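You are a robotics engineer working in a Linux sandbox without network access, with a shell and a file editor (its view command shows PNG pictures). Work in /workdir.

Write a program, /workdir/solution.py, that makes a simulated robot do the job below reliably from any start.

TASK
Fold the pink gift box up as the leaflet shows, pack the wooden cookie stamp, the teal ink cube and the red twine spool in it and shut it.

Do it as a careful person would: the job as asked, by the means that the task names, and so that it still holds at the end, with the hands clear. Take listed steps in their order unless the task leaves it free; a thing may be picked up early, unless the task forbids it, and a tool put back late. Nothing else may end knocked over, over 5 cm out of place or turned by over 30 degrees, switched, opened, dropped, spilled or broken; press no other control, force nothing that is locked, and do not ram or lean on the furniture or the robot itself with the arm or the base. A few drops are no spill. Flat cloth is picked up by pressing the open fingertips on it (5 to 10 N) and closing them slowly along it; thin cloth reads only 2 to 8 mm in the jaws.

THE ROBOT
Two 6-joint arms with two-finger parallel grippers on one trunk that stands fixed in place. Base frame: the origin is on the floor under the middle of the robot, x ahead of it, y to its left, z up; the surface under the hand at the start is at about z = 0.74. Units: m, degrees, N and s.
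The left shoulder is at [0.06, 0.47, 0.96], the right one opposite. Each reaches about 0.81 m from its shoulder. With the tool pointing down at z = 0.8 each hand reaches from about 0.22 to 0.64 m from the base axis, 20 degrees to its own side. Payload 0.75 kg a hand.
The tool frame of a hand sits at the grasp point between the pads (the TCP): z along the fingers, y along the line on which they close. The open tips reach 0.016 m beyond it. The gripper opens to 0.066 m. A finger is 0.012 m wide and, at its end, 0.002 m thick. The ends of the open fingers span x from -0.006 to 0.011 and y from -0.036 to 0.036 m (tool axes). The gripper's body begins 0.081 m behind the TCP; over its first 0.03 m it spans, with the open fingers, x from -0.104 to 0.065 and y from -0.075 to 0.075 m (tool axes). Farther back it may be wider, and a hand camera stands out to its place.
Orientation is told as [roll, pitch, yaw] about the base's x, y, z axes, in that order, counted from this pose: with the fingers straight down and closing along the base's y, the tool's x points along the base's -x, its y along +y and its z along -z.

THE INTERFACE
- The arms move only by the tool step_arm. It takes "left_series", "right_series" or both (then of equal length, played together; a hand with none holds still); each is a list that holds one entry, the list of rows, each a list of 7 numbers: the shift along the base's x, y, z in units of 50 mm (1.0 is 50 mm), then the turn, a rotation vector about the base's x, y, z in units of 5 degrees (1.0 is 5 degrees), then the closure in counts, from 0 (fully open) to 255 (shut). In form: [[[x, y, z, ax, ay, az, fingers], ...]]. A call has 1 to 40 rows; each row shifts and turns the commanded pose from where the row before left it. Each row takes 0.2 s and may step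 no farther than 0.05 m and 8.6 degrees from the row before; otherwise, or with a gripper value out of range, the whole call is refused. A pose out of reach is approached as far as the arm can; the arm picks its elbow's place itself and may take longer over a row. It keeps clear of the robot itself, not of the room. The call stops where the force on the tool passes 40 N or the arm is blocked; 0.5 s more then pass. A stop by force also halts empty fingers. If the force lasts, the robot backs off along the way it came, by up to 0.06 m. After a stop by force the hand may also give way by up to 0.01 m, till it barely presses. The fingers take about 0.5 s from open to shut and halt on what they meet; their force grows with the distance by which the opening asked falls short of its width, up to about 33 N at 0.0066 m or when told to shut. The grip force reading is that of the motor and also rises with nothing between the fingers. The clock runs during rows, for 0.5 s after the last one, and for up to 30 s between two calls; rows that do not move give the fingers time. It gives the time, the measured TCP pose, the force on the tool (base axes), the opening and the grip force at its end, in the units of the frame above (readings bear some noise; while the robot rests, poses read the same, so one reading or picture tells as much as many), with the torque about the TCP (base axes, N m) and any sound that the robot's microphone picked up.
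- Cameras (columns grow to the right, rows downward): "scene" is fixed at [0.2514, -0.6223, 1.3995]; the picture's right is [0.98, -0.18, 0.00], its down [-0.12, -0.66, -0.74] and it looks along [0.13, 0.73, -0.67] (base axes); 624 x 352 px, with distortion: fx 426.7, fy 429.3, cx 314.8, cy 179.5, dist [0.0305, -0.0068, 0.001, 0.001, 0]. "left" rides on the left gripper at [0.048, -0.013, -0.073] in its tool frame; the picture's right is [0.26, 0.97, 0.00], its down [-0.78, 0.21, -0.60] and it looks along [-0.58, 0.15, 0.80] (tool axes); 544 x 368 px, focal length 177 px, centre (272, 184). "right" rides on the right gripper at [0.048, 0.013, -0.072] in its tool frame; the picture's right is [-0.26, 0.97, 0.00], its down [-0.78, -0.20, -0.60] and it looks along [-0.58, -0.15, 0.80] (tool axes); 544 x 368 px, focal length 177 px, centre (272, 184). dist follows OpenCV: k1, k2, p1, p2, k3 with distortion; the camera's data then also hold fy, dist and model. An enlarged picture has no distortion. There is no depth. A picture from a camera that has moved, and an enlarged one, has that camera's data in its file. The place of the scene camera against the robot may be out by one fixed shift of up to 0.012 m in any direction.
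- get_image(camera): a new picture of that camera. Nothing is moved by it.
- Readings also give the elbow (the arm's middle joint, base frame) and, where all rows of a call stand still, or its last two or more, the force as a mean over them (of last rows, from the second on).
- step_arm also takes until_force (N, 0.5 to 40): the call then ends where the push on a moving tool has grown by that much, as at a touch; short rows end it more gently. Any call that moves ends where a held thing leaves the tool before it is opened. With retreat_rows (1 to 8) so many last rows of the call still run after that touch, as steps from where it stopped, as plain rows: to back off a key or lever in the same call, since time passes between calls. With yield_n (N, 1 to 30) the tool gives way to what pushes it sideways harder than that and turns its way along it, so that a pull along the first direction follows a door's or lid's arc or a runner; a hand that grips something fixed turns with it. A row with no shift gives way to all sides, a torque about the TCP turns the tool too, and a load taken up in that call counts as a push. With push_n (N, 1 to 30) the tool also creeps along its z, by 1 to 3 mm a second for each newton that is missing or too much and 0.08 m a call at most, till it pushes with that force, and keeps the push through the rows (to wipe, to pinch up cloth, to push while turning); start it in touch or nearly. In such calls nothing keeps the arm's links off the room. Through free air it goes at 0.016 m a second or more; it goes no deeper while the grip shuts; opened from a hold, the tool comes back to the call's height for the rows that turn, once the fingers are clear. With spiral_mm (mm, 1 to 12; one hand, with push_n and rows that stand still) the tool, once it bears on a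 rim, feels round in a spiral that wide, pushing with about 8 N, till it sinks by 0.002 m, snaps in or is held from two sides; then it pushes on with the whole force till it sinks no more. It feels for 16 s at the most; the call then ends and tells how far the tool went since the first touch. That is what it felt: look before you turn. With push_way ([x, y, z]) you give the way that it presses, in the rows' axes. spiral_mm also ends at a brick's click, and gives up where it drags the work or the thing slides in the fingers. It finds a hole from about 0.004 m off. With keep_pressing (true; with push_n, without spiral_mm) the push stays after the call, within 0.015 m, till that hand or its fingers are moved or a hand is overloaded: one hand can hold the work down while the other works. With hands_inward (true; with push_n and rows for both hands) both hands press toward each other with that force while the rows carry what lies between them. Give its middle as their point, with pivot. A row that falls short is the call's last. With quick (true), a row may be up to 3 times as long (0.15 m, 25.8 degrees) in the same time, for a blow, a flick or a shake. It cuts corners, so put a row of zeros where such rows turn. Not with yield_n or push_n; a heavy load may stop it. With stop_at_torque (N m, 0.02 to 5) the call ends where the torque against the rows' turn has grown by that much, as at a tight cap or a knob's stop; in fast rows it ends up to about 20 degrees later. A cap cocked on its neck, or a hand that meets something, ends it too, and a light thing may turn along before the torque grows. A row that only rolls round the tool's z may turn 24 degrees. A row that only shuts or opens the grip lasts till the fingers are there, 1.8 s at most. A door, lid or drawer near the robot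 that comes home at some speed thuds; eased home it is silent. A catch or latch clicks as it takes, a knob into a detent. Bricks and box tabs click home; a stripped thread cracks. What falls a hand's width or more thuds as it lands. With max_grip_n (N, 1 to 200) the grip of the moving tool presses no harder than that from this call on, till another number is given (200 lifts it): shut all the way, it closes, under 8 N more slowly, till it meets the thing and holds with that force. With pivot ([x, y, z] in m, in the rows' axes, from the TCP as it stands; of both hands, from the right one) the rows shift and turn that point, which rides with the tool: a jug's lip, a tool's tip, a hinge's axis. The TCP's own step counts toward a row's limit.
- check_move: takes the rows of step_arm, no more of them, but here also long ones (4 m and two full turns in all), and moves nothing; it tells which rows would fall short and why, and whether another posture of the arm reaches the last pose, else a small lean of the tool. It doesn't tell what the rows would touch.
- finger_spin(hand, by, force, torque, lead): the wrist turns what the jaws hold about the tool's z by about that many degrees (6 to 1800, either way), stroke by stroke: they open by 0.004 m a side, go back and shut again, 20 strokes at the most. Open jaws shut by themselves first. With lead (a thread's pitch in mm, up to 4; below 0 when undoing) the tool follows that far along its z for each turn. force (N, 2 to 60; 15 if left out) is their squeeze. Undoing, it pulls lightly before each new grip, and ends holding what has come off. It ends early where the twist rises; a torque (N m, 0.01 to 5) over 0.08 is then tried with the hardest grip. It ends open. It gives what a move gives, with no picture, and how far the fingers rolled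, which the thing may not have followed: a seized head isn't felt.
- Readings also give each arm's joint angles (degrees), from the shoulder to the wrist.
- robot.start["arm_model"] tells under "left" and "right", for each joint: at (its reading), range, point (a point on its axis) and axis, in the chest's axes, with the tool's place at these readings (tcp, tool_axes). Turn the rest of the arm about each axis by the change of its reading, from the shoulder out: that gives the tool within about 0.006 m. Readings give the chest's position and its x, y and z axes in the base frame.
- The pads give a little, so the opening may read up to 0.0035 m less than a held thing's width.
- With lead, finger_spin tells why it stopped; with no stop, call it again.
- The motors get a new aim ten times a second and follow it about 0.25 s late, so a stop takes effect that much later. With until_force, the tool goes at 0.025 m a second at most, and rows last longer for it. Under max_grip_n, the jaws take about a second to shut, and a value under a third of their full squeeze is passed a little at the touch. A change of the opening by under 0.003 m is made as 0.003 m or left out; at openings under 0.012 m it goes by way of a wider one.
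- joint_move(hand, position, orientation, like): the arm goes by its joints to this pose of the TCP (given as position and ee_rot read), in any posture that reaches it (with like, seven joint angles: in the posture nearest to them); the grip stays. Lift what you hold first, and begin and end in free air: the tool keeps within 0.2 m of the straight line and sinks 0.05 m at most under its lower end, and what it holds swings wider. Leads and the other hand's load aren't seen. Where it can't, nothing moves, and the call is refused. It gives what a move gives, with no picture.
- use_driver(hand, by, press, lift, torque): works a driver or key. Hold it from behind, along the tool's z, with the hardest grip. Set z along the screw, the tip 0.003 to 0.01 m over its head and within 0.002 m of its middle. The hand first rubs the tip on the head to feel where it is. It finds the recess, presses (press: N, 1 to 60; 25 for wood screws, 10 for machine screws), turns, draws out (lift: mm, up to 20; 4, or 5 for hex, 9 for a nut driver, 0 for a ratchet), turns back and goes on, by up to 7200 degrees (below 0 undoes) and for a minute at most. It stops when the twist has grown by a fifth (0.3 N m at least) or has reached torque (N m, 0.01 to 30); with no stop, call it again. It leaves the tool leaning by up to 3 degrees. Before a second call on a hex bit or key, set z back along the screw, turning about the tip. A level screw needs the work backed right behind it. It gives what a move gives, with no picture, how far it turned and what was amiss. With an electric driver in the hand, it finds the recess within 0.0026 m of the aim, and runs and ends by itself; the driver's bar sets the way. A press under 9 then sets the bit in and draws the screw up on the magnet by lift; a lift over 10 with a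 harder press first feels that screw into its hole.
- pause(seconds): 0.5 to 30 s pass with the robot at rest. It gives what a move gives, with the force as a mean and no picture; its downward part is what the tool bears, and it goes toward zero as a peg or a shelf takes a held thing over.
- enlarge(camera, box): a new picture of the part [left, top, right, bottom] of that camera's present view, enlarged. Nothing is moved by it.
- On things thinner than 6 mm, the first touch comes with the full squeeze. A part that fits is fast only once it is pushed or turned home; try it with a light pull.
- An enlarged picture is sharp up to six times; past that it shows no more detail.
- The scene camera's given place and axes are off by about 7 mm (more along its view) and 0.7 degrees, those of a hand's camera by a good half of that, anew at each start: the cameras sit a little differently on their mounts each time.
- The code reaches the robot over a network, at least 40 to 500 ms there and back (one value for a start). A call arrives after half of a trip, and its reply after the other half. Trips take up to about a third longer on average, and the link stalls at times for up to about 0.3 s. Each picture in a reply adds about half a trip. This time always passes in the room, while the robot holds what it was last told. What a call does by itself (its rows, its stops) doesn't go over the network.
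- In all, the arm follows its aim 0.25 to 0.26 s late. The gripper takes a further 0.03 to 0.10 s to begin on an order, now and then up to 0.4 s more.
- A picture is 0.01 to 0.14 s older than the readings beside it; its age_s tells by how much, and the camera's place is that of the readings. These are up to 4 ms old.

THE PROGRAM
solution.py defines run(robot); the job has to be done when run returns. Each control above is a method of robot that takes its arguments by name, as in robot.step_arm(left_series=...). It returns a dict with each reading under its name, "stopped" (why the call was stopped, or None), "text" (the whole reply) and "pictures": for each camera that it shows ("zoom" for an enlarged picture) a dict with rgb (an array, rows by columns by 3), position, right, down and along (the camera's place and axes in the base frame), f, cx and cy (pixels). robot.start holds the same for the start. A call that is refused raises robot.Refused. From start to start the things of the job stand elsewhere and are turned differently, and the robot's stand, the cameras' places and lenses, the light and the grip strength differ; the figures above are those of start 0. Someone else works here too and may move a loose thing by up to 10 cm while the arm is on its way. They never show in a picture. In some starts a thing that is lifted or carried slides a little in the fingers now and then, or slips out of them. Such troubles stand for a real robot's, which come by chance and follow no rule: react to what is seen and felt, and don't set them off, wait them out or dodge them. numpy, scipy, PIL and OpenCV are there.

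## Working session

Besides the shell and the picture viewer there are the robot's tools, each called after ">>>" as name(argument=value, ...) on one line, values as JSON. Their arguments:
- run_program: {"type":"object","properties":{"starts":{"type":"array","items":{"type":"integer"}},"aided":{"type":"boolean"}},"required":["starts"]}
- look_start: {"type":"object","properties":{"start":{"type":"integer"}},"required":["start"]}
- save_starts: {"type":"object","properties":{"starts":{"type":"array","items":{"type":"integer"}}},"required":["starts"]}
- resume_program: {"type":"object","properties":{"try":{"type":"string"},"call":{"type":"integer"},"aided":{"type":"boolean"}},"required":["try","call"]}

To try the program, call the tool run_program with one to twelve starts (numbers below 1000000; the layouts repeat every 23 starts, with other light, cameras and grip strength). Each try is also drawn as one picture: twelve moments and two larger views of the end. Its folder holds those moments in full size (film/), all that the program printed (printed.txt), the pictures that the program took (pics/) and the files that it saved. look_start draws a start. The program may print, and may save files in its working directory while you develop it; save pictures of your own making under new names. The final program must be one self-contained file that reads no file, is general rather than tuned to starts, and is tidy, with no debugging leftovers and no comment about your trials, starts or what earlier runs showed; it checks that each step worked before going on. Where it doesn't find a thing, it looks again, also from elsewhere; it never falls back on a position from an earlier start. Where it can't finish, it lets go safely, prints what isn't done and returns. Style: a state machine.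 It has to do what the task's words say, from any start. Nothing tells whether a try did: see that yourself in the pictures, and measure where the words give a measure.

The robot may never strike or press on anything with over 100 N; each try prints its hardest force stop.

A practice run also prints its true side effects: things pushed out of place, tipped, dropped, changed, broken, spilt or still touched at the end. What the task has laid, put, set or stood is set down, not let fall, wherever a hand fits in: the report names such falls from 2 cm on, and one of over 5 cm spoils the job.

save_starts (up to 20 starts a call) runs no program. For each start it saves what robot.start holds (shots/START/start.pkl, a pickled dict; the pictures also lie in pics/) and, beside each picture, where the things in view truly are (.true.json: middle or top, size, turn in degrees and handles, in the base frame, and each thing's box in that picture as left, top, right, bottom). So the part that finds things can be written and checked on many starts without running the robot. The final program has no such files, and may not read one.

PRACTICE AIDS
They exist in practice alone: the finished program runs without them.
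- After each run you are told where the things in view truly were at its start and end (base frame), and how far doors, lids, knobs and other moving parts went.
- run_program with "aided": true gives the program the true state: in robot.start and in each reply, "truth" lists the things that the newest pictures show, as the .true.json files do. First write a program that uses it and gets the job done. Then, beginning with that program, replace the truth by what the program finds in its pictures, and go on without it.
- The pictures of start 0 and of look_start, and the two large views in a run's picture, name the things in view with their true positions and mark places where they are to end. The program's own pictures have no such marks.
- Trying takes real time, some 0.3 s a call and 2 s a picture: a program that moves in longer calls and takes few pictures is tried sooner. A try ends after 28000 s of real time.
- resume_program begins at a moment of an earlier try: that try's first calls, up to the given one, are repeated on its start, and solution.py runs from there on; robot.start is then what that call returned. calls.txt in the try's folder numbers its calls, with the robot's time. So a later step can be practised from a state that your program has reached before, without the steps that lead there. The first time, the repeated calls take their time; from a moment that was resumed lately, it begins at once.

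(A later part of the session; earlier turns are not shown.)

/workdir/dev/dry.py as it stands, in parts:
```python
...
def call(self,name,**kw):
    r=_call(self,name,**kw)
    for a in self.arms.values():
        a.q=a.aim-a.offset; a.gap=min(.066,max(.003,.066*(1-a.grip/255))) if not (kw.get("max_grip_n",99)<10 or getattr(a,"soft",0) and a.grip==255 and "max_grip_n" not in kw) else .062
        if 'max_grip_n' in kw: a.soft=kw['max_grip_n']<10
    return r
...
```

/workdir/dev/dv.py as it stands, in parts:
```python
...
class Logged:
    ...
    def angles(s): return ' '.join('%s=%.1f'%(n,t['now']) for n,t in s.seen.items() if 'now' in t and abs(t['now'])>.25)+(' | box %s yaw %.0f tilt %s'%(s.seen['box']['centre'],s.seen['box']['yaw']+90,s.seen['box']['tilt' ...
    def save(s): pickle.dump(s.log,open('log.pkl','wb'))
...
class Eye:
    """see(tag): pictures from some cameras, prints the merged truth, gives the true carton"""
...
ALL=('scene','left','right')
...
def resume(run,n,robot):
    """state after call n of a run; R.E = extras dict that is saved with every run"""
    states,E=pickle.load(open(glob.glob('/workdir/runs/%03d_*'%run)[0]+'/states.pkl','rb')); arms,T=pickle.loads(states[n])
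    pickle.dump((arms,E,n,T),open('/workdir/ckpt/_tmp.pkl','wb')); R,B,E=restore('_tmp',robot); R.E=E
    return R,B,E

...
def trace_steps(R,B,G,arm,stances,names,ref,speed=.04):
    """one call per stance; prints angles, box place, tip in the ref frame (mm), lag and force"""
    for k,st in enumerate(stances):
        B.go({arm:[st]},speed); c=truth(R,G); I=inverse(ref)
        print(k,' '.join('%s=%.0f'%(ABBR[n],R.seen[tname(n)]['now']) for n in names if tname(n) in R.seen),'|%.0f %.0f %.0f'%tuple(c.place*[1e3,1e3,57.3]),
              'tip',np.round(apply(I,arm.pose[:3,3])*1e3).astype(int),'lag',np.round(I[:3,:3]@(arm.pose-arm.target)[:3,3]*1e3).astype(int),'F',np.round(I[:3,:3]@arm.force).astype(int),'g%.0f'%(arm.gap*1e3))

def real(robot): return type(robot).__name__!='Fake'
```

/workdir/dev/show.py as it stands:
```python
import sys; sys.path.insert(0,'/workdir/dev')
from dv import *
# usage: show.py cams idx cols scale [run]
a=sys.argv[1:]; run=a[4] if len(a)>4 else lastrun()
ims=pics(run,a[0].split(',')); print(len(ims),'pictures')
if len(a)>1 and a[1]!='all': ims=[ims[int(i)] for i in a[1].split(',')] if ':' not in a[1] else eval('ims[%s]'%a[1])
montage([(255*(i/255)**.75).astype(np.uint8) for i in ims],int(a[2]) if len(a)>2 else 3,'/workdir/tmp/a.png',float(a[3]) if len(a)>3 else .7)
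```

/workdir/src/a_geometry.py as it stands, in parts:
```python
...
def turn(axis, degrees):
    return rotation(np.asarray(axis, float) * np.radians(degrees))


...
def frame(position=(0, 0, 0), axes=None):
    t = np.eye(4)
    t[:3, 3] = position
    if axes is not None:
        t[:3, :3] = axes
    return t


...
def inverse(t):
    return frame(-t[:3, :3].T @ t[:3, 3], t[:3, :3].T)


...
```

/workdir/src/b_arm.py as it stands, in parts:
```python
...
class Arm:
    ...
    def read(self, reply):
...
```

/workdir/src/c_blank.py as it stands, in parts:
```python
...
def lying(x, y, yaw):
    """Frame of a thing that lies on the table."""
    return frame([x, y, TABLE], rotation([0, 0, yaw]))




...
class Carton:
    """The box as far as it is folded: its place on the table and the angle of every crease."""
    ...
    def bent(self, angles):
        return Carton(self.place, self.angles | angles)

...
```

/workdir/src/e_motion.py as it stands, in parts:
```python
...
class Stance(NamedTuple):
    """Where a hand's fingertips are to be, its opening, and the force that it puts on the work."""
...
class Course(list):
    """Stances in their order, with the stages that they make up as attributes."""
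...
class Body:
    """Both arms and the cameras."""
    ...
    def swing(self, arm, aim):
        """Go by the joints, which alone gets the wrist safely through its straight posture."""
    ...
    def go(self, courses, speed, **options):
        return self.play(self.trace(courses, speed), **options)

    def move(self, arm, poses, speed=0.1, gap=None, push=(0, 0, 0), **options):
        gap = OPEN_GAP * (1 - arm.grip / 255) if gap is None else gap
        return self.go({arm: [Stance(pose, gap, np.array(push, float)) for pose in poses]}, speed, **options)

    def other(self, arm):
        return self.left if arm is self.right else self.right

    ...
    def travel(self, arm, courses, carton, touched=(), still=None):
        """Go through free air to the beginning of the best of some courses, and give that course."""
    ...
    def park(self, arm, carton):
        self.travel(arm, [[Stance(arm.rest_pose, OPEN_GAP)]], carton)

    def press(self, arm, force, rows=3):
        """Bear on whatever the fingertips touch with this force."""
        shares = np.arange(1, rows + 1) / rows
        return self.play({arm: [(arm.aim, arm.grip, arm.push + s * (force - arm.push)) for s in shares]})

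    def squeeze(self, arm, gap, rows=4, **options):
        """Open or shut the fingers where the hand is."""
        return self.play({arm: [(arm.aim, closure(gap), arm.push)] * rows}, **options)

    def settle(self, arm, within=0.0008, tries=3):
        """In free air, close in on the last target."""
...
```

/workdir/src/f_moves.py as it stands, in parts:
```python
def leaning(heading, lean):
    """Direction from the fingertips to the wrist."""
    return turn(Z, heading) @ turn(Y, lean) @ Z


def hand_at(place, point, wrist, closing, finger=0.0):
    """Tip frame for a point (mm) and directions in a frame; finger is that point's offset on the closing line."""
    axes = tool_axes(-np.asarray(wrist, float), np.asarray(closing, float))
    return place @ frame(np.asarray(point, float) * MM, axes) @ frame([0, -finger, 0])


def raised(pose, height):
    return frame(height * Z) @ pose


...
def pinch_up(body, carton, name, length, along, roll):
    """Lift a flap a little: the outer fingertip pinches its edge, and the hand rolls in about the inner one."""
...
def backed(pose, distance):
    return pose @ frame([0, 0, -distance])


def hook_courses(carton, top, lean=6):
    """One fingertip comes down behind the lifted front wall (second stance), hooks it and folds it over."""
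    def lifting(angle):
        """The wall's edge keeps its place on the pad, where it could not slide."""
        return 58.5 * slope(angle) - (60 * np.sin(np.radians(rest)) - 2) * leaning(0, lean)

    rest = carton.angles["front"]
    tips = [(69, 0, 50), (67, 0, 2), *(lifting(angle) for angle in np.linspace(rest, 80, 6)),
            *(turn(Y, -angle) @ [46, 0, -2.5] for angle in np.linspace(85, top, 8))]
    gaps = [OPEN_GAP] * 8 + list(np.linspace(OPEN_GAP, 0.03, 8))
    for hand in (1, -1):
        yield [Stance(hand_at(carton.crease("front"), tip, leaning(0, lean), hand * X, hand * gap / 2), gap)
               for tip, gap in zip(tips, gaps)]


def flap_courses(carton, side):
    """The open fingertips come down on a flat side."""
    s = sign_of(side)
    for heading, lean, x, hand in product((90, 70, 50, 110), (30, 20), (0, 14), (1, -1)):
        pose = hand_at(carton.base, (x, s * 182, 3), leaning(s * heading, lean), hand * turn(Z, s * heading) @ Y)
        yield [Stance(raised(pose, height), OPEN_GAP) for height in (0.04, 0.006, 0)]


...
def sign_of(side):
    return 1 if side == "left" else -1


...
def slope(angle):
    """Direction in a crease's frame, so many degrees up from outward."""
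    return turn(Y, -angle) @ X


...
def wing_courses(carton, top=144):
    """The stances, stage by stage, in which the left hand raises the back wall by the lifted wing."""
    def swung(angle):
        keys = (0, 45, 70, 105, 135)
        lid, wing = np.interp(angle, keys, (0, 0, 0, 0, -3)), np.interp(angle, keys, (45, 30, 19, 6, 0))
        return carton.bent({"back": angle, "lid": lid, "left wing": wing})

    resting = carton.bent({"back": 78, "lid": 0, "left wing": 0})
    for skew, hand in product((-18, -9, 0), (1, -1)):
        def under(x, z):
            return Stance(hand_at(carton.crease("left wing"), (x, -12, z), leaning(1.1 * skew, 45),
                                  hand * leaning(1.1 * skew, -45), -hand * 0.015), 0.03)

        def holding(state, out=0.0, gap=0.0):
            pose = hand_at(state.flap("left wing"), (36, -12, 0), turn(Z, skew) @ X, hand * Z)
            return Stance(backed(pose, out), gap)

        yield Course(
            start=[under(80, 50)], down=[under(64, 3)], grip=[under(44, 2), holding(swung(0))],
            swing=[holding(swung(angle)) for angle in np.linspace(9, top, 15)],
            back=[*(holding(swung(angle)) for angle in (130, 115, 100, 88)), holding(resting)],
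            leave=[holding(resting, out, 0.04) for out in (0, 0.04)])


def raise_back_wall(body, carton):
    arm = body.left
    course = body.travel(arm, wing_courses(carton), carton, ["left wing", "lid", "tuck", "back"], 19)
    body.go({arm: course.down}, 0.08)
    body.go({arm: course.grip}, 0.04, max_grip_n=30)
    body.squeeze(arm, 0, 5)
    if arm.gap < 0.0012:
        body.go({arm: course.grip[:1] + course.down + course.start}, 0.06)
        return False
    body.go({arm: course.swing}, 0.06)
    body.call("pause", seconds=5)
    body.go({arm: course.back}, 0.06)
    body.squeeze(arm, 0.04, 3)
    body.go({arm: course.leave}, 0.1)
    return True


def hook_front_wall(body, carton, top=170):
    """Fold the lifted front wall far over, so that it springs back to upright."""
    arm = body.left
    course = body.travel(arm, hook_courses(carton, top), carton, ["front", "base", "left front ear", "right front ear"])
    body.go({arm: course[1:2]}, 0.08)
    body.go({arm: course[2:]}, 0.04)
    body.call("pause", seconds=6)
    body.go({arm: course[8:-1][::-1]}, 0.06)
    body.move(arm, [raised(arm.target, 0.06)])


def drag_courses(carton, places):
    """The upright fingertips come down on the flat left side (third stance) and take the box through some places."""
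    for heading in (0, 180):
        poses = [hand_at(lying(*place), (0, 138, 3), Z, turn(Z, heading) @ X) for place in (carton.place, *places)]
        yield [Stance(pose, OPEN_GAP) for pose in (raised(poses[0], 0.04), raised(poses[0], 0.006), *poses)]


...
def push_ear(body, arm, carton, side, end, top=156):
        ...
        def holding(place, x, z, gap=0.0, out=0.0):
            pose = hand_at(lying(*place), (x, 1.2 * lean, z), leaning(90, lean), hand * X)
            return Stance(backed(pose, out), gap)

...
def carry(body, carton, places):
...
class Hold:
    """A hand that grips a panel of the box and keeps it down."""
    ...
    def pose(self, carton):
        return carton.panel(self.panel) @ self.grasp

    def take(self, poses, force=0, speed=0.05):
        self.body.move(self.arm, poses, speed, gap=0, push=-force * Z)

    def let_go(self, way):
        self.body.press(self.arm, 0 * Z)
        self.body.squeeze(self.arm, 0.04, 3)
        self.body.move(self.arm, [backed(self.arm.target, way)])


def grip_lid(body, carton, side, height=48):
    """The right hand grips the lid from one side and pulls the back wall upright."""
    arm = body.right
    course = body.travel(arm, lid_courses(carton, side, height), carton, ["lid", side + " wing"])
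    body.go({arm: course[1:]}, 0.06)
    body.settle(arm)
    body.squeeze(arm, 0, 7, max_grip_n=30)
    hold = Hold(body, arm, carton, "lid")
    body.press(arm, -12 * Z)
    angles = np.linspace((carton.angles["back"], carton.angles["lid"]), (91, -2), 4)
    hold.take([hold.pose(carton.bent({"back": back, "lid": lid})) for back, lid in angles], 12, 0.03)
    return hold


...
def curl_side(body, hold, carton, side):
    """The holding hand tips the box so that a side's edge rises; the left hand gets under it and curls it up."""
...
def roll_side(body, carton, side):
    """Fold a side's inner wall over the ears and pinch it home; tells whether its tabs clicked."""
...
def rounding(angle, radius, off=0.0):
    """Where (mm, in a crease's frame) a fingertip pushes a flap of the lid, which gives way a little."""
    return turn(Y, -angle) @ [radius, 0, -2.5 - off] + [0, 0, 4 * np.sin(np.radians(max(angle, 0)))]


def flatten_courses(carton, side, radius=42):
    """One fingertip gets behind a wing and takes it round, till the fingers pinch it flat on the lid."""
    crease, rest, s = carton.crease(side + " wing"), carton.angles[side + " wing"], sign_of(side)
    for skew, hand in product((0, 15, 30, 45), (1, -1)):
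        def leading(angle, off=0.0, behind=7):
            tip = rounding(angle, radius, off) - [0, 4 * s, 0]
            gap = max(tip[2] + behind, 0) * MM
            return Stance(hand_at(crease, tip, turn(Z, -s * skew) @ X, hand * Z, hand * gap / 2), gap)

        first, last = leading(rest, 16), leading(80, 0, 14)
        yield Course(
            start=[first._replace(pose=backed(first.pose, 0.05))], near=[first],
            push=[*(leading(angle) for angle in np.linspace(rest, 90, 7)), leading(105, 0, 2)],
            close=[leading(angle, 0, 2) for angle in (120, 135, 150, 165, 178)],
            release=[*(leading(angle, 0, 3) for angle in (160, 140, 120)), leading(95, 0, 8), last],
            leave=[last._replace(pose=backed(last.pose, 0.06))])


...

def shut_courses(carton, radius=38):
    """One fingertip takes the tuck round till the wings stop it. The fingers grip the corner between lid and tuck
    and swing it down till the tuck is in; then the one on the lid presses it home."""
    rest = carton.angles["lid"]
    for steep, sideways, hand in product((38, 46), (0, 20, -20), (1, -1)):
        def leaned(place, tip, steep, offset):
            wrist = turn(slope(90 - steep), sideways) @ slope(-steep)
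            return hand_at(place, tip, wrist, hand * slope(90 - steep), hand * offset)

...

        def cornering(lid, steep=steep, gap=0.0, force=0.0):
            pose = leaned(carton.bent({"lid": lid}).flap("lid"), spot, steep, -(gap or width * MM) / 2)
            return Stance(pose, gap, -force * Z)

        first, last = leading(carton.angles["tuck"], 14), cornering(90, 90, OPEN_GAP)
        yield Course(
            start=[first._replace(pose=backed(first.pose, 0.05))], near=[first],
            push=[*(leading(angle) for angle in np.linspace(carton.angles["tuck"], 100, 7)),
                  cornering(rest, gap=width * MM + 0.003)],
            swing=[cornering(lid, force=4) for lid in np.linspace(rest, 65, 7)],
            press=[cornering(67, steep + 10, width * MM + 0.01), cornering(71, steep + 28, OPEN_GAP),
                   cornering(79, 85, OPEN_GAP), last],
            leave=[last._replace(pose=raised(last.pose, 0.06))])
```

>>> resume_program(try="050_start16", call=383, aided=true)

```text
start 16: the program ran to its end; ended at 720 s after 83 calls; force stops 0; side effects: none; picture: runs/055_start16/film.png
truly, at the start (base frame, m): pink gift box middle [0.382, 0.183, 0.741], turned -91.0 degrees; wooden cookie stamp middle [0.462, -0.18, 0.753], turned 105.0 degrees; pink gift box inside top [0.386, 0.183, 0.743], turned -91.0 degrees; teal ink cube middle [0.389, -0.199, 0.753], turned 105.0 degrees; red twine spool middle [0.317, -0.219, 0.753], turned 105.0 degrees; pink gift box front wall middle [0.292, 0.184, 0.741], turned to 0.0 degrees (shut 90.0, open 0.0); narrow kit tray middle [0.389, -0.199, 0.745], turned 105.0 degrees; pink gift box right front ear middle [0.292, 0.068, 0.741], turned to -0.0 degrees (shut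 90.0, open 0.0); pink gift box right outer wall middle [0.381, 0.058, 0.741], turned to -0.0 degrees (shut 90.0, open 0.0); pink gift box right wall top middle [0.38, 0.023, 0.741], turned to 0.0 degrees (shut 90.0, open 0.0); pink gift box back wall middle [0.473, 0.182, 0.741], turned to -0.0 degrees (shut 90.0, open 0.0); pink gift box left front ear middle [0.294, 0.3, 0.741], turned to -0.0 degrees (shut 90.0, open 0.0); pink gift box right inner wall middle [0.38, -0.011, 0.741], turned to 0.0 degrees (shut 90.0, open 0.0); pink gift box right back ear middle [0.47, 0.066, 0.741], turned to 0.0 degrees (shut 90.0, open 0.0); pink gift box left outer wall middle [0.383, 0.308, 0.741], turned to -0.0 degrees (shut 90.0, open 0.0); pink gift box left wall top middle [0.384, 0.343, 0.741], turned to 0.0 degrees (shut 90.0, open 0.0)
truly, at the end (base frame, m): pink gift box middle [0.508, 0.189, 0.741], turned 67.0 degrees; wooden cookie stamp middle [0.462, -0.18, 0.753], turned 105.0 degrees; teal ink cube middle [0.389, -0.199, 0.753], turned 105.0 degrees; red twine spool middle [0.317, -0.219, 0.753], turned 105.0 degrees; narrow kit tray middle [0.389, -0.199, 0.745], turned 105.0 degrees; pink gift box lid middle [0.479, 0.201, 0.856], turned to 26.2 degrees (shut 90.0, open 0.0); pink gift box tuck flap middle [0.516, 0.186, 0.931], turned to 1.1 degrees (shut 90.0, open 0.0); pink gift box back wall middle [0.454, 0.211, 0.773], turned to 91.2 degrees (shut 90.0, open 0.0); pink gift box right wall top middle [0.543, 0.272, 0.805], turned to 89.3 degrees (shut 90.0, open 0.0); pink gift box right outer wall middle [0.544, 0.275, 0.773], turned to 89.6 degrees (shut 90.0, open 0.0); pink gift box right inner wall middle [0.541, 0.269, 0.774], turned to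 90.0 degrees (shut 90.0, open 0.0); pink gift box left lid wing middle [0.468, 0.122, 0.846], turned to 103.2 degrees (shut 90.0, open 0.0); pink gift box left wall top middle [0.473, 0.106, 0.805], turned to 80.0 degrees (shut 90.0, open 0.0); pink gift box left outer wall middle [0.472, 0.103, 0.773], turned to 89.6 degrees (shut 90.0, open 0.0); pink gift box front wall middle [0.563, 0.166, 0.773], turned to 89.5 degrees (shut 90.0, open 0.0)
truly, parts that move: pink gift box front wall turns from 90 (shut) to 0 (open) degrees: 0 at the start, 0 to 89.5 on the way, 89.5 at the end; pink gift box right front ear turns from 90 (shut) to 0 (open) degrees: -0 at the start, -0 to 89.5 on the way, 89.5 at the end; pink gift box right outer wall turns from 90 (shut) to 0 (open) degrees: -0 at the start, -0 to 89.6 on the way, 89.6 at the end; pink gift box right wall top turns from 90 (shut) to 0 (open) degrees: 0 at the start, 0 to 89.3 on the way, 89.3 at the end; pink gift box back wall turns from 90 (shut) to 0 (open) degrees: -0 at the start, -0 to 91.2 on the way, 91.2 at the end; pink gift box left front ear turns from 90 (shut) to 0 (open) degrees: -0 at the start, -0 to 89.5 on the way, 89.5 at the end; pink gift box right inner wall turns from 90 (shut) to 0 (open) degrees: 0 at the start, 0 to 90 on the way, 90 at the end; pink gift box right back ear turns from 90 (shut) to 0 (open) degrees: 0 at the start, 0 to 89.5 on the way, 89.5 at the end
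[384] start B=90 Lo=90 Lt=80 Li=99 Lw=8 Rfe=90 Ro=90 Rt=89 Ri=90 |367 225 170.6 
[397] ('flat', 0.0065) lid=-2 Rw=172 |370 225 170.0 
[403] free Lw=11 |370 225 169.9 
[417] ('flat', 0.007) Lw=172 |376 227 171.7 tilt1
[421] wings Lfe=90 Rw=104 |373 228 172.2 tilt2
0.1342846019440518
0 lid=1 tuck=4 Lw=172 Rw=104 |371 229 173 tip [33  2 -9] lag [-1  2 -3] F [-2 -5 -6] g9
1 lid=2 tuck=7 Lw=172 Rw=104 |374 226 172 tip [26  3 -3] lag [-1  3 -4] F [ 3  1 -3] g27
2 lid=3 tuck=9 Lw=172 Rw=104 |378 223 170 tip [17  4  1] lag [-1  4 -5] F [ 6  1 -3] g43
3 lid=6 tuck=10 Lw=172 Rw=104 |379 221 168 tip [6 5 7] lag [ 0  5 -4] F [ 6  1 -3] g57
4 lid=8 tuck=9 Lw=172 Rw=104 |380 219 167 tip [-7  5  9] lag [ 0  5 -5] F [ 5  1 -5] g66
5 lid=10 tuck=8 Lw=172 Rw=103 |383 216 166 tip [-17   5  13] lag [ 0  5 -6] F [ 6  1 -7] g66
6 lid=10 tuck=2 Lw=172 Rw=103 |385 215 165 tip [-28   4  13] lag [ 0  4 -6] F [ 5  1 -6] g66
7 lid=10 tuck=1 Lw=172 Rw=103 |385 215 165 tip [-33   3  13] lag [-1  3 -5] F [ 5  1 -4] g55
[436] ('gripped', 0.0008) F=90 |387 218 167.7 
[441] R off lid=0 Lw=104 Rbe=90 |388 215 150.2 
0 lid=0 tuck=1 Lw=104 Rw=103 |388 215 150 tip [ 62  13 142] lag [ 4  1 -4] F [-1  0  3] g1
1 lid=4 tuck=1 Lw=103 Rw=103 |412 208 150 tip [ 33   1 132] lag [ 2  1 -2] F [ 7 -1  1] g1
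2 lid=28 tuck=4 Lw=103 Rw=103 |417 211 151 tip [  6  -1 119] lag [-5  7  7] F [4 1 6] g1
3 lid=55 tuck=4 Lw=103 Rw=103 |428 210 156 tip [-2 -9 84] lag [0 3 1] F [9 0 2] g1
4 lid=26 tuck=1 Lw=103 Rw=103 |508 187 157 tip [ -8 -14  84] lag [-1  1  0] F [-10   1  -2] g63
5 lid=26 tuck=1 Lw=103 Rw=103 |508 187 157 tip [-12 -15  88] lag [-1  1  1] F [-9  1 -3] g66
6 lid=26 tuck=1 Lw=103 Rw=103 |508 187 157 tip [-14 -16  81] lag [0 2 1] F [-8  0 -3] g66
7 lid=26 tuck=1 Lw=103 Rw=103 |508 187 157 tip [-15 -16  67] lag [0 2 2] F [8 0 1] g66
[454] pressed lid=26 |508 187 157.2 
[458] left  |508 187 157.2 
[466] parked F=90 B=91 lid=26 Lo=90 Lt=80 Lw=103 Ro=90 Rt=89 Ri=90 Rw=103 |508 187 157.2
```

```bash
cd /workdir
python3 - <<'EOF'
p='src/f_moves.py'; s=open(p).read()
a=s.index('def flatten_courses'); b=s.index('def shut_courses')
s=s[:a]+'''def round_courses(carton, name, skews, closing, radius=42):
    """One fingertip gets behind a flap of the lid and takes it round, while the other stays behind the lid."""
    crease, rest = carton.crease(name), carton.angles[name]
    for skew, hand in product(skews, (1, -1)):
        def leading(angle, off=0.0, behind=7):
            tip = rounding(angle, radius, off)
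            gap = max(tip[2] + behind, 0) * MM
            return Stance(hand_at(crease, tip, turn(Z, skew) @ X, hand * Z, hand * gap / 2), gap)

        first, last = leading(rest, 16), leading(0.45 * closing[-1], 0, 14)
        yield Course(
            start=[first._replace(pose=backed(first.pose, 0.05))], near=[first],
            push=[leading(angle) for angle in np.linspace(rest, 90, 7)],
            close=[leading(angle, 0, 2) for angle in closing],
            release=[*(leading(angle, 0, 3) for angle in closing[-2::-1]), leading(90, 0, 8), last],
            leave=[last._replace(pose=backed(last.pose, 0.06))])


def take_round(body, arm, carton, name, skews, closing):
    course = body.travel(arm, round_courses(carton, name, skews, closing), carton, [name, "lid"], 10)
    body.go({arm: course.near}, 0.08)
    body.settle(arm)
    body.go({arm: course.push + course.close}, 0.04, max_grip_n=200)
    return course


def bend_tuck(body, carton):
    """Crease the tuck no further than leaves it spring to press on the front wall."""
    course = take_round(body, body.left, carton, "tuck", (0, 25, -25), (105, 122))
    body.call("pause", seconds=4)
    body.go({body.left: course.release + course.leave}, 0.06)


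def flatten_wing(body, arm, carton, side):
    """Pinch a wing flat on the lid and keep hold of both; gives the course for letting go."""
    skews = -sign_of(side) * np.array([0, 15, 30, 45])
    course = take_round(body, arm, carton, side + " wing", skews, (105, 120, 135, 150, 165, 178))
    body.squeeze(arm, 0, 4)
    body.press(body.other(arm), 0 * Z)
    return course


'''+s[b:]
s=s.replace('np.linspace(carton.angles["tuck"], 100, 7)','np.linspace(carton.angles["tuck"], 100, 4)')
open(p,'w').write(s)
EOF
cat > solution.py <<'EOF'
import sys; sys.path.insert(0,'/workdir/dev')
from dv import *
def run(robot):
    R,B,E=resume(50,383,robot); see=Eye(R,B,E['G']); D=np.array([1,1,np.pi/180])
    try:
        L,Rt=B.left,B.right; N=['lid','tuck','left wing','right wing']
        car=see('start',('scene',)); Rt.command=raised(Rt.command,.014)
        B.press(Rt,0*Z); B.squeeze(Rt,.03,3); B.move(Rt,[raised(Rt.target,.04)]); B.settle(Rt); B.squeeze(Rt,0,6); B.press(Rt,-10*Z)
        bend_tuck(B,car); see.expect=car.bent({'tuck':60}); car=see('tuck',ALL)
        c=flatten_wing(B,L,car,'right'); B.press(L,-20*Z); see.expect=car.bent({'right wing':172}); car=see(('flat',L.gap),ALL)
        Hold(B,Rt,car,'lid').let_go(.1); see.expect=car.bent({'left wing':12}); car=see('free',ALL)
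        d=flatten_wing(B,Rt,car,'left'); B.press(Rt,-8*Z); see.expect=car.bent({'left wing':172}); see(('flat',Rt.gap),ALL)
        B.go({L:c.release+c.leave},.06); see.expect=car.bent({'right wing':104}); car=see('wings',ALL)
        e=B.travel(L,shut_courses(car),car,['lid','tuck'],6); print(B.cost)
        B.go({L:e.near},.08); B.settle(L)
        trace_steps(R,B,E['G'],L,e.push[1:],N[:2],car.crease('tuck')); B.squeeze(L,0,6,max_grip_n=10); see(('gripped',L.gap),ALL)
        if L.gap<.02 and real(robot): return
        B.press(Rt,0*Z); B.go({Rt:d.release+d.leave},.06); see.expect=car.bent({'left wing':104,'tuck':115}); car=see('R off',ALL)
        trace_steps(R,B,E['G'],L,e.swing[::2]+e.press,N,car.base); B.press(L,-10*Z); B.call('pause',seconds=6); see('pressed',ALL)
        B.go({L:e.leave},.05); see('left',ALL); B.park(L,car); B.park(Rt,car); B.call('pause',seconds=10); see('parked',ALL,True)
    finally: R.save()
EOF
python3 dev/dry.py | grep -v '^[0-9] '
```

```text
0.02003648584563043
dry ok 0.5s rows 311
```

>>> resume_program(try="050_start16", call=383, aided=true)

```text
start 16: the program ran to its end; ended at 713 s after 76 calls; force stops 0; side effects: gift box lid is still touched; gift box left dust is still touched; picture: runs/056_start16/film.png
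truly, at the start (base frame, m): pink gift box middle [0.382, 0.183, 0.741], turned -91.0 degrees; wooden cookie stamp middle [0.462, -0.18, 0.753], turned 105.0 degrees; pink gift box inside top [0.386, 0.183, 0.743], turned -91.0 degrees; teal ink cube middle [0.389, -0.199, 0.753], turned 105.0 degrees; red twine spool middle [0.317, -0.219, 0.753], turned 105.0 degrees; pink gift box front wall middle [0.292, 0.184, 0.741], turned to 0.0 degrees (shut 90.0, open 0.0); narrow kit tray middle [0.389, -0.199, 0.745], turned 105.0 degrees; pink gift box right front ear middle [0.292, 0.068, 0.741], turned to -0.0 degrees (shut 90.0, open 0.0); pink gift box right outer wall middle [0.381, 0.058, 0.741], turned to -0.0 degrees (shut 90.0, open 0.0); pink gift box right wall top middle [0.38, 0.023, 0.741], turned to 0.0 degrees (shut 90.0, open 0.0); pink gift box back wall middle [0.473, 0.182, 0.741], turned to -0.0 degrees (shut 90.0, open 0.0); pink gift box left front ear middle [0.294, 0.3, 0.741], turned to -0.0 degrees (shut 90.0, open 0.0); pink gift box right inner wall middle [0.38, -0.011, 0.741], turned to 0.0 degrees (shut 90.0, open 0.0); pink gift box right back ear middle [0.47, 0.066, 0.741], turned to 0.0 degrees (shut 90.0, open 0.0); pink gift box left outer wall middle [0.383, 0.308, 0.741], turned to -0.0 degrees (shut 90.0, open 0.0); pink gift box left wall top middle [0.384, 0.343, 0.741], turned to 0.0 degrees (shut 90.0, open 0.0)
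truly, at the end (base frame, m): pink gift box middle [0.395, 0.221, 0.742], turned 75.0 degrees; wooden cookie stamp middle [0.462, -0.18, 0.753], turned 105.0 degrees; pink gift box inside top [0.392, 0.222, 0.743], turned 75.0 degrees; teal ink cube middle [0.389, -0.199, 0.753], turned 105.0 degrees; red twine spool middle [0.317, -0.219, 0.753], turned 105.0 degrees; pink gift box left lid wing middle [0.328, 0.179, 0.862], turned to 172.0 degrees (shut 90.0, open 0.0); pink gift box lid middle [0.341, 0.236, 0.862], turned to 1.2 degrees (shut 90.0, open 0.0); pink gift box tuck flap middle [0.345, 0.235, 0.947], turned to 4.3 degrees (shut 90.0, open 0.0); pink gift box left wall top middle [0.372, 0.134, 0.805], turned to 79.9 degrees (shut 90.0, open 0.0); pink gift box right lid wing middle [0.383, 0.304, 0.862], turned to 103.4 degrees (shut 90.0, open 0.0); pink gift box left inner wall middle [0.373, 0.138, 0.775], turned to 99.3 degrees (shut 90.0, open 0.0); pink gift box left outer wall middle [0.371, 0.131, 0.774], turned to 89.6 degrees (shut 90.0, open 0.0); pink gift box back wall middle [0.339, 0.237, 0.773], turned to 90.8 degrees (shut 90.0, open 0.0); pink gift box right wall top middle [0.419, 0.309, 0.805], turned to 89.3 degrees (shut 90.0, open 0.0); pink gift box front wall middle [0.453, 0.206, 0.773], turned to 89.5 degrees (shut 90.0, open 0.0); pink gift box right inner wall middle [0.418, 0.305, 0.774], turned to 90.0 degrees (shut 90.0, open 0.0)
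truly, parts that move: pink gift box front wall turns from 90 (shut) to 0 (open) degrees: 0 at the start, 0 to 89.5 on the way, 89.5 at the end; pink gift box right front ear turns from 90 (shut) to 0 (open) degrees: -0 at the start, -0 to 89.5 on the way, 89.5 at the end; pink gift box right outer wall turns from 90 (shut) to 0 (open) degrees: -0 at the start, -0 to 89.6 on the way, 89.6 at the end; pink gift box right wall top turns from 90 (shut) to 0 (open) degrees: 0 at the start, 0 to 89.3 on the way, 89.3 at the end; pink gift box back wall turns from 90 (shut) to 0 (open) degrees: -0 at the start, -0 to 91.2 on the way, 90.8 at the end; pink gift box left front ear turns from 90 (shut) to 0 (open) degrees: -0 at the start, -0 to 89.5 on the way, 89.5 at the end; pink gift box right inner wall turns from 90 (shut) to 0 (open) degrees: 0 at the start, 0 to 90 on the way, 90 at the end; pink gift box right back ear turns from 90 (shut) to 0 (open) degrees: 0 at the start, 0 to 0 on the way, 0 at the end
[384] start B=90 Lo=90 Lt=80 Li=99 Lw=8 Rfe=90 Ro=90 Rt=89 Ri=90 |367 225 170.6 
[404] tuck F=89 tuck=3 Lfe=90 |383 227 168.2 
  [410] row 21 (left hand): the held thing left the tool
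[418] ('flat', 0.0075) Rw=172 |382 224 168.0 tilt2
[424] free Lw=11 |381 224 167.6 tilt3
  [432] row 21 (right hand): the held thing left the tool
[440] ('flat', 0.007) Lw=172 |387 232 169.4 tilt4
[444] wings Rw=104 |383 234 170.9 tilt3
0.034800272959704684
0 lid=5 tuck=11 |387 225 167 tip [16  2  4] lag [ 0  2 -2] F [ 5  1 -4] g46
1 lid=10 tuck=12 |389 221 165 tip [-6  4 12] lag [ 1  4 -3] F [ 6  1 -5] g66
2 lid=13 tuck=5 |392 218 163 tip [-27   4  14] lag [ 1  4 -5] F [ 4  1 -4] g66
3 lid=12 tuck=4 |394 217 163 tip [-33   2  14] lag [-1  2 -4] F [ 5  0 -4] g55
[459] ('gripped', 0.0)  |395 220 164.8
```

```bash
cd /workdir
python3 - <<'EOF'
p='src/e_motion.py'; s=open(p).read()
s=s.replace('''    def other(self, arm):''','''    def follow(self, arm, stances, speed, lever=1.2, **options):
        """Go through stances at work that gives way together with the hand that holds it; gives how far it has."""
        holder = self.other(arm)
        origin, shift = holder.pose[:3, 3], np.eye(4)
        for stance in stances:
            self.go({arm: [stance._replace(pose=shift @ stance.pose)]}, speed, **options)
            shift = frame(lever * (holder.pose[:3, 3] - origin) * [1, 1, 0])
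        return shift

    def other(self, arm):''')
open(p,'w').write(s)
p='src/f_moves.py'; s=open(p).read()
a=s.index('def take_round'); b=s.index('def shut_courses')
s=s[:a]+'''def approach(body, arm, courses, carton, touched, still=None):
    """Bring a hand exactly to the near stance of the best of some courses, and give that course."""
    course = body.travel(arm, courses, carton, touched, still)
    body.go({arm: course.near}, 0.08)
    body.settle(arm)
    return course


def bend_tuck(body, carton):
    """Crease the tuck no further than leaves it spring to press on the front wall."""
    arm = body.left
    course = approach(body, arm, round_courses(carton, "tuck", (0, 25, -25), (105, 120)), carton, ["tuck", "lid"], 10)
    body.follow(arm, [course.push[k] for k in (1, 1, 2, 2, 2, 3, 3, 4, 5, 6)] + course.close, 0.04, max_grip_n=200)
    body.call("pause", seconds=4)
    body.go({arm: course.release + course.leave}, 0.06)


def flatten_wing(body, arm, carton, side):
    """Pinch a wing flat on the lid and keep hold of both; gives the course for letting go."""
    name, skews = side + " wing", -sign_of(side) * np.array([0, 15, 30, 45])
    courses = round_courses(carton, name, skews, (105, 120, 135, 150, 165, 178))
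    course = approach(body, arm, courses, carton, [name, "lid"], 10)
    body.go({arm: course.push + course.close}, 0.04, max_grip_n=200)
    body.squeeze(arm, 0, 4)
    body.press(body.other(arm), 0 * Z)
    return course


'''+s[b:]
open(p,'w').write(s)
s=open('solution.py').read()
s=s.replace("raised(Rt.target,.04)","raised(Rt.target,.044)").replace("car=see('tuck',ALL)\n","car=see('tuck',ALL)\n        if car.angles['tuck']<40: return\n").replace("B.press(L,-20*Z)","B.press(L,-16*Z)")
s=s.replace("trace_steps(R,B,E['G'],L,e.push[1:],N[:2],car.crease('tuck'))","print(B.follow(L,e.push[1:],.04,1.5)[:3,3]*1e3)")
open('solution.py','w').write(s)
EOF
python3 dev/dry.py | grep -v '^[0-9] '
```

```text
0.02003648584563043
[0. 0. 0.]
dry ok 0.5s rows 316
```

>>> resume_program(try="050_start16", call=383, aided=true)

```text
start 16: the program ran to its end; ended at 748 s after 109 calls; force stops 0; side effects: none; picture: runs/057_start16/film.png
truly, at the start (base frame, m): pink gift box middle [0.382, 0.183, 0.741], turned -91.0 degrees; wooden cookie stamp middle [0.462, -0.18, 0.753], turned 105.0 degrees; pink gift box inside top [0.386, 0.183, 0.743], turned -91.0 degrees; teal ink cube middle [0.389, -0.199, 0.753], turned 105.0 degrees; red twine spool middle [0.317, -0.219, 0.753], turned 105.0 degrees; pink gift box front wall middle [0.292, 0.184, 0.741], turned to 0.0 degrees (shut 90.0, open 0.0); narrow kit tray middle [0.389, -0.199, 0.745], turned 105.0 degrees; pink gift box right front ear middle [0.292, 0.068, 0.741], turned to -0.0 degrees (shut 90.0, open 0.0); pink gift box right outer wall middle [0.381, 0.058, 0.741], turned to -0.0 degrees (shut 90.0, open 0.0); pink gift box right wall top middle [0.38, 0.023, 0.741], turned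 to 0.0 degrees (shut 90.0, open 0.0); pink gift box back wall middle [0.473, 0.182, 0.741], turned to -0.0 degrees (shut 90.0, open 0.0); pink gift box left front ear middle [0.294, 0.3, 0.741], turned to -0.0 degrees (shut 90.0, open 0.0); pink gift box right inner wall middle [0.38, -0.011, 0.741], turned to 0.0 degrees (shut 90.0, open 0.0); pink gift box right back ear middle [0.47, 0.066, 0.741], turned to 0.0 degrees (shut 90.0, open 0.0); pink gift box left outer wall middle [0.383, 0.308, 0.741], turned to -0.0 degrees (shut 90.0, open 0.0); pink gift box left wall top middle [0.384, 0.343, 0.741], turned to 0.0 degrees (shut 90.0, open 0.0)
truly, at the end (base frame, m): pink gift box middle [0.376, 0.238, 0.741], turned 81.0 degrees; wooden cookie stamp middle [0.462, -0.18, 0.753], turned 105.0 degrees; teal ink cube middle [0.389, -0.199, 0.753], turned 105.0 degrees; red twine spool middle [0.317, -0.219, 0.753], turned 105.0 degrees; pink gift box right wall top middle [0.39, 0.328, 0.805], turned to 89.3 degrees (shut 90.0, open 0.0); pink gift box right outer wall middle [0.39, 0.331, 0.773], turned to 89.6 degrees (shut 90.0, open 0.0); pink gift box right inner wall middle [0.389, 0.324, 0.774], turned to 90.0 degrees (shut 90.0, open 0.0); pink gift box lid middle [0.376, 0.239, 0.802], turned to 91.3 degrees (shut 90.0, open 0.0); pink gift box back wall middle [0.318, 0.247, 0.773], turned to 91.0 degrees (shut 90.0, open 0.0); narrow kit tray middle [0.389, -0.199, 0.745], turned 105.0 degrees; pink gift box front wall middle [0.435, 0.23, 0.773], turned to 89.3 degrees (shut 90.0, open 0.0); pink gift box left wall top middle [0.363, 0.149, 0.805], turned to 80.0 degrees (shut 90.0, open 0.0); pink gift box left inner wall middle [0.363, 0.153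, 0.775], turned to 99.3 degrees (shut 90.0, open 0.0); pink gift box left outer wall middle [0.362, 0.146, 0.773], turned to 89.6 degrees (shut 90.0, open 0.0)
truly, parts that move: pink gift box front wall turns from 90 (shut) to 0 (open) degrees: 0 at the start, 0 to 89.5 on the way, 89.3 at the end; pink gift box right front ear turns from 90 (shut) to 0 (open) degrees: -0 at the start, -0 to 89.5 on the way, 89.5 at the end; pink gift box right outer wall turns from 90 (shut) to 0 (open) degrees: -0 at the start, -0 to 89.6 on the way, 89.6 at the end; pink gift box right wall top turns from 90 (shut) to 0 (open) degrees: 0 at the start, 0 to 89.3 on the way, 89.3 at the end; pink gift box back wall turns from 90 (shut) to 0 (open) degrees: -0 at the start, -0 to 91.2 on the way, 91 at the end; pink gift box left front ear turns from 90 (shut) to 0 (open) degrees: -0 at the start, -0 to 89.5 on the way, 89.5 at the end; pink gift box right inner wall turns from 90 (shut) to 0 (open) degrees: 0 at the start, 0 to 90 on the way, 90 at the end; pink gift box right back ear turns from 90 (shut) to 0 (open) degrees: 0 at the start, 0 to 0 on the way, 0 at the end
[384] start B=90 Lo=90 Lt=80 Li=99 Lw=8 Rfe=90 Ro=90 Rt=89 Ri=90 |367 225 170.6 
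[415] tuck F=89 tuck=60 Lfe=90 |376 231 168.9 
[426] ('flat', 0.0065) lid=-2 Rw=172 |380 229 169.0 
[432] free Lw=12 |379 228 168.6 
[445] ('flat', 0.0065) Lw=172 |385 232 170.4 tilt1
[449] wings lid=1 Rw=104 |379 234 171.7 tilt4
0.3134310673142981
[ 9.65 -3.57 -0.  ]
[462] ('gripped', 0.0493) lid=-1 tuck=115 |386 230 169.6 
[467] R off Lw=108 |386 230 169.6 
0 lid=-1 tuck=115 Lw=107 |386 232 171 tip [ 47  -2 149] lag [0 0 3] F [-2  3  2] g47
1 lid=18 tuck=115 Lw=107 |389 231 171 tip [ 14  -2 139] lag [-6  1  6] F [ 2 -3  6] g46
2 lid=41 tuck=115 Lw=107 |385 234 172 tip [ -8  -4 118] lag [-6  0  7] F [ 4 -2  7] g46
3 lid=66 tuck=115 Lw=107 |375 237 172 tip [-16  -6  86] lag [-1 -2  3] F [ 7 -3  3] g42
4 lid=64 tuck=104 Lw=103 |377 236 171 tip [-21  -6  87] lag [ 0 -2  3] F [-8  3 -1] g62
5 lid=67 tuck=104 Lw=103 |379 235 171 tip [-26  -5  91] lag [-1 -1  4] F [-7  2  2] g66
6 lid=75 tuck=101 Lw=103 |379 235 171 tip [-29  -5  84] lag [-2 -1  4] F [-7  3  0] g66
7 lid=86 tuck=94 Lw=103 |379 235 171 tip [-30  -5  69] lag [-1 -1  4] F [ 8 -3  3] g66
[480] pressed lid=91 tuck=88 Lw=103 |376 237 171.4 
[484] left  |376 237 171.3 
[492] parked F=89 B=91 lid=91 tuck=88 Lo=90 Lt=80 Li=99 Ro=90 Rt=89 Ri=90 |376 237 171.3
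```

```bash
cd /workdir; cp solution.py tmp/main7.py; python3 dev/show.py scene,left,right -- 2>/dev/null; python3 dev/show.py scene,left,right 7,8,13,16,22,30 3 0.7
```

```text
31 pictures
31 pictures
```

View /workdir/tmp/a.png

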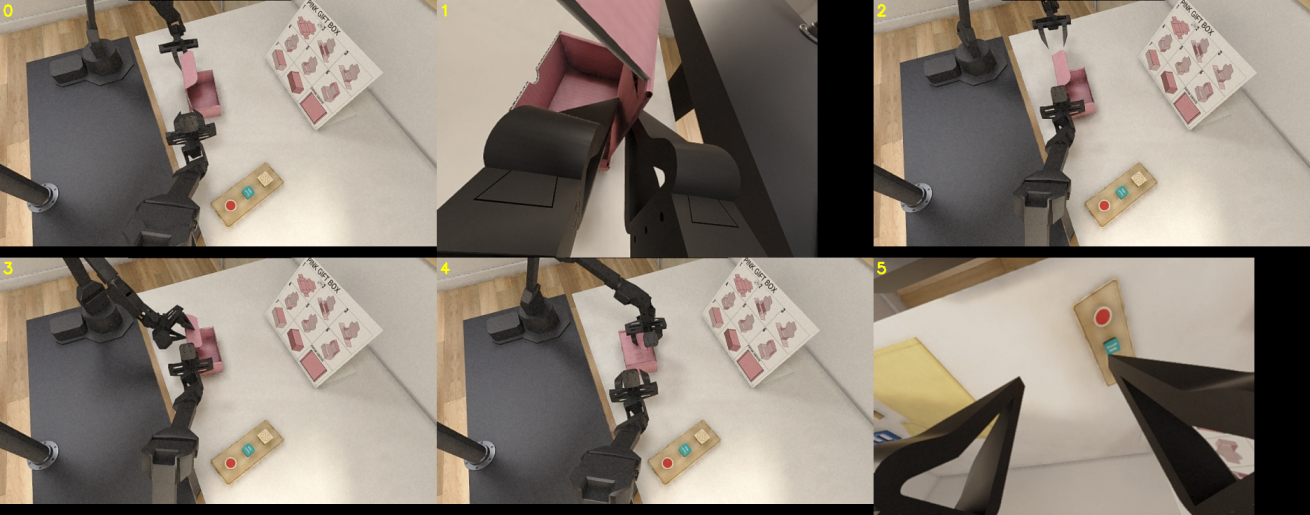

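```bash
cd /workdir; python3 - <<'EOF'
p='src/f_moves.py'; s=open(p).read()
a=s.index('def hook_courses'); b=s.index('def flap_courses')
s=s[:a]+'''def hook_courses(carton, top=170):
    """One fingertip comes down behind the lifted front wall, hooks it and folds it far over."""
    rest = carton.angles["front"]
    for along, hand in product((25, 0), (1, -1)):
        def hooking(tip, lean=6, gap=OPEN_GAP):
            return Stance(hand_at(carton.crease("front"), np.add(tip, (0, along, 0)), leaning(0, lean), hand * X,
                                  hand * gap / 2), gap)

        def lifting(angle):
            """The wall's edge keeps its place on the pad, where it could not slide."""
            return hooking((59.5 - angle / 30) * slope(angle) - (60 * np.sin(np.radians(rest)) - 2) * leaning(0, 6))

        over = [hooking(turn(Y, -angle) @ [46, 0, -2.5], lean, gap)
                for angle, lean, gap in np.linspace((85, 8, 0.06), (top, 19, 0.026), 8)]
        yield Course(start=[hooking((70, 0, 50))], near=[hooking((68, 0, 2))],
                     lift=[lifting(angle) for angle in np.linspace(rest, 80, 6)], over=over, back=over[-2::-1],
                     leave=[over[0]._replace(pose=raised(over[0].pose, 0.06))])


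'''+s[b:]
a=s.index('def hook_front_wall'); b=s.index('def drag_courses')
s=s[:a]+'''def hook_front_wall(body, carton):
    """Fold the lifted front wall far over, so that it springs back to upright."""
    arm = body.left
    course = body.travel(arm, hook_courses(carton), carton, ["front", "base", "left front ear", "right front ear"])
    body.go({arm: course.near}, 0.08)
    body.go({arm: course.lift + course.over}, 0.04)
    body.call("pause", seconds=6)
    body.go({arm: course.back + course.leave}, 0.06)


'''+s[b:]
s=s.replace('''    def swung(angle):
        keys = (0, 45, 70, 105, 135)
        lid, wing = np.interp(angle, keys, (0, 0, 0, 0, -3)), np.interp(angle, keys, (45, 30, 19, 6, 0))
        return carton.bent({"back": angle, "lid": lid, "left wing": wing})

    resting = carton.bent({"back": 78, "lid": 0, "left wing": 0})
''','''    def swung(angle, straighten=0):
        keys = (0, 45, 70, 105, 135)
        lid, wing = np.interp(angle, keys, (0, 0, 0, 0, -3)), np.interp(angle, keys, (45, 30, 19, 6, 0))
        return carton.bent({"back": angle, "lid": lid, "left wing": -straighten if straighten else wing})

    resting = carton.bent({"back": 78, "lid": 0, "left wing": -3})
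''')
s=s.replace('''back=[*(holding(swung(angle)) for angle in (130, 115, 100, 88)), holding(resting)],
            leave=[holding(resting, out, 0.04) for out in (0, 0.04)])''','''back=[holding(swung(*shape)) for shape in ((130, 4), (115, 10), (100, 16), (85, 20))],
            rest=[holding(resting)], leave=[holding(resting, out, 0.04) for out in (0, 0.04)])''')
s=s.replace('''    body.go({arm: course.back}, 0.06)
    body.squeeze(arm, 0.04, 3)''','''    body.go({arm: course.back}, 0.06)
    body.call("pause", seconds=2)
    body.go({arm: course.rest}, 0.06)
    body.squeeze(arm, 0.04, 3)''')
s=s.replace("(91, -2), 4)","(92, -3), 4)")
s=s.replace('''    def let_go(self, way):''','''    def shift(self, old, new, force):
        """Slide the box over the table from one place to another, and bear down on it again."""
        grasp = inverse(lying(*old)) @ self.arm.target
        self.body.press(self.arm, -1 * Z)
        self.take([lying(*place) @ grasp for place in np.linspace(old, new, 5)[1:]], 1)
        self.body.press(self.arm, -force * Z)

    def let_go(self, way):''')
open(p,'w').write(s)
EOF
cat > solution.py <<'EOF'
import sys; sys.path.insert(0,'/workdir/dev')
from dv import *
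def run(robot):
    R,B,E=resume(37,73,robot); see=Eye(R,B,E['G']); D=np.array([1,1,np.pi/180])
    try:
        L,Rt=B.left,B.right; F=(.368,.245,-32)*D; G=(.352,.245,-62)*D; L.astray=Rt.astray=False
        car=see('start',('scene','left'),True)
        print(raise_back_wall(B,car)); see.expect=car.bent({'back':75,'left wing':0}); car=see('back',ALL,True)
        B.move(Rt,[raised(Rt.target,.05)]); B.park(Rt,car)
        carry(B,car,[F]); see.expect=Carton(F,car.angles); car=see('carried',ALL)
        hold=grip_lid(B,car,'right'); see.expect=car.bent({'back':90}); car=see(('lid',Rt.gap),ALL)
        for k in range(2):
            print(pinch_up(B,car,'front',62.7,-15,22)); see.expect=car.bent({'front':12}); car=see('pinch',('scene','left'))
        hook_front_wall(B,car); see.expect=car.bent({'front':88,'left front ear':-30,'right front ear':-30}); car=see('front',ALL)
        if car.angles['front']<70: return
        for end in('back','front'):
            push_ear(B,L,car,'left',end); see.expect=car.bent({f'left {end} ear':85}); car=see('ear',ALL)
        curl_side(B,hold,car,'left'); see.expect=car.bent({'left outer':50,'left top':23}); car=see('curled',ALL)
        B.park(L,car); hold.shift(car.place,G,12); see.expect=Carton(G,car.angles); car=see('turned',ALL)
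        print(roll_side(B,car,'left'),B.clicks); see('rolled',ALL,True)
    finally: R.save()
EOF
python3 dev/dry.py | grep -v '^[0-9] '
```

```text
  cost 1.1 left ['left wing'] post 0.02 (d0.43 pitch53 slack22) left inner/d405@18:-0 table/d405@18:1 stand/rail@18:11
True
True
True
  cost 0.9 left ['left back ear'] post 0.59 (d0.57 pitch27 slack10) front/d405@8:5 left front ear/d405@7:5 left wing/cam@4:8
  cost 0.8 left ['left front ear'] post 0.01 (d0.39 pitch34 slack34) left back ear/fing46@8:1 front/fing64@8:6
False 0
dry ok 3.6s rows 696
```

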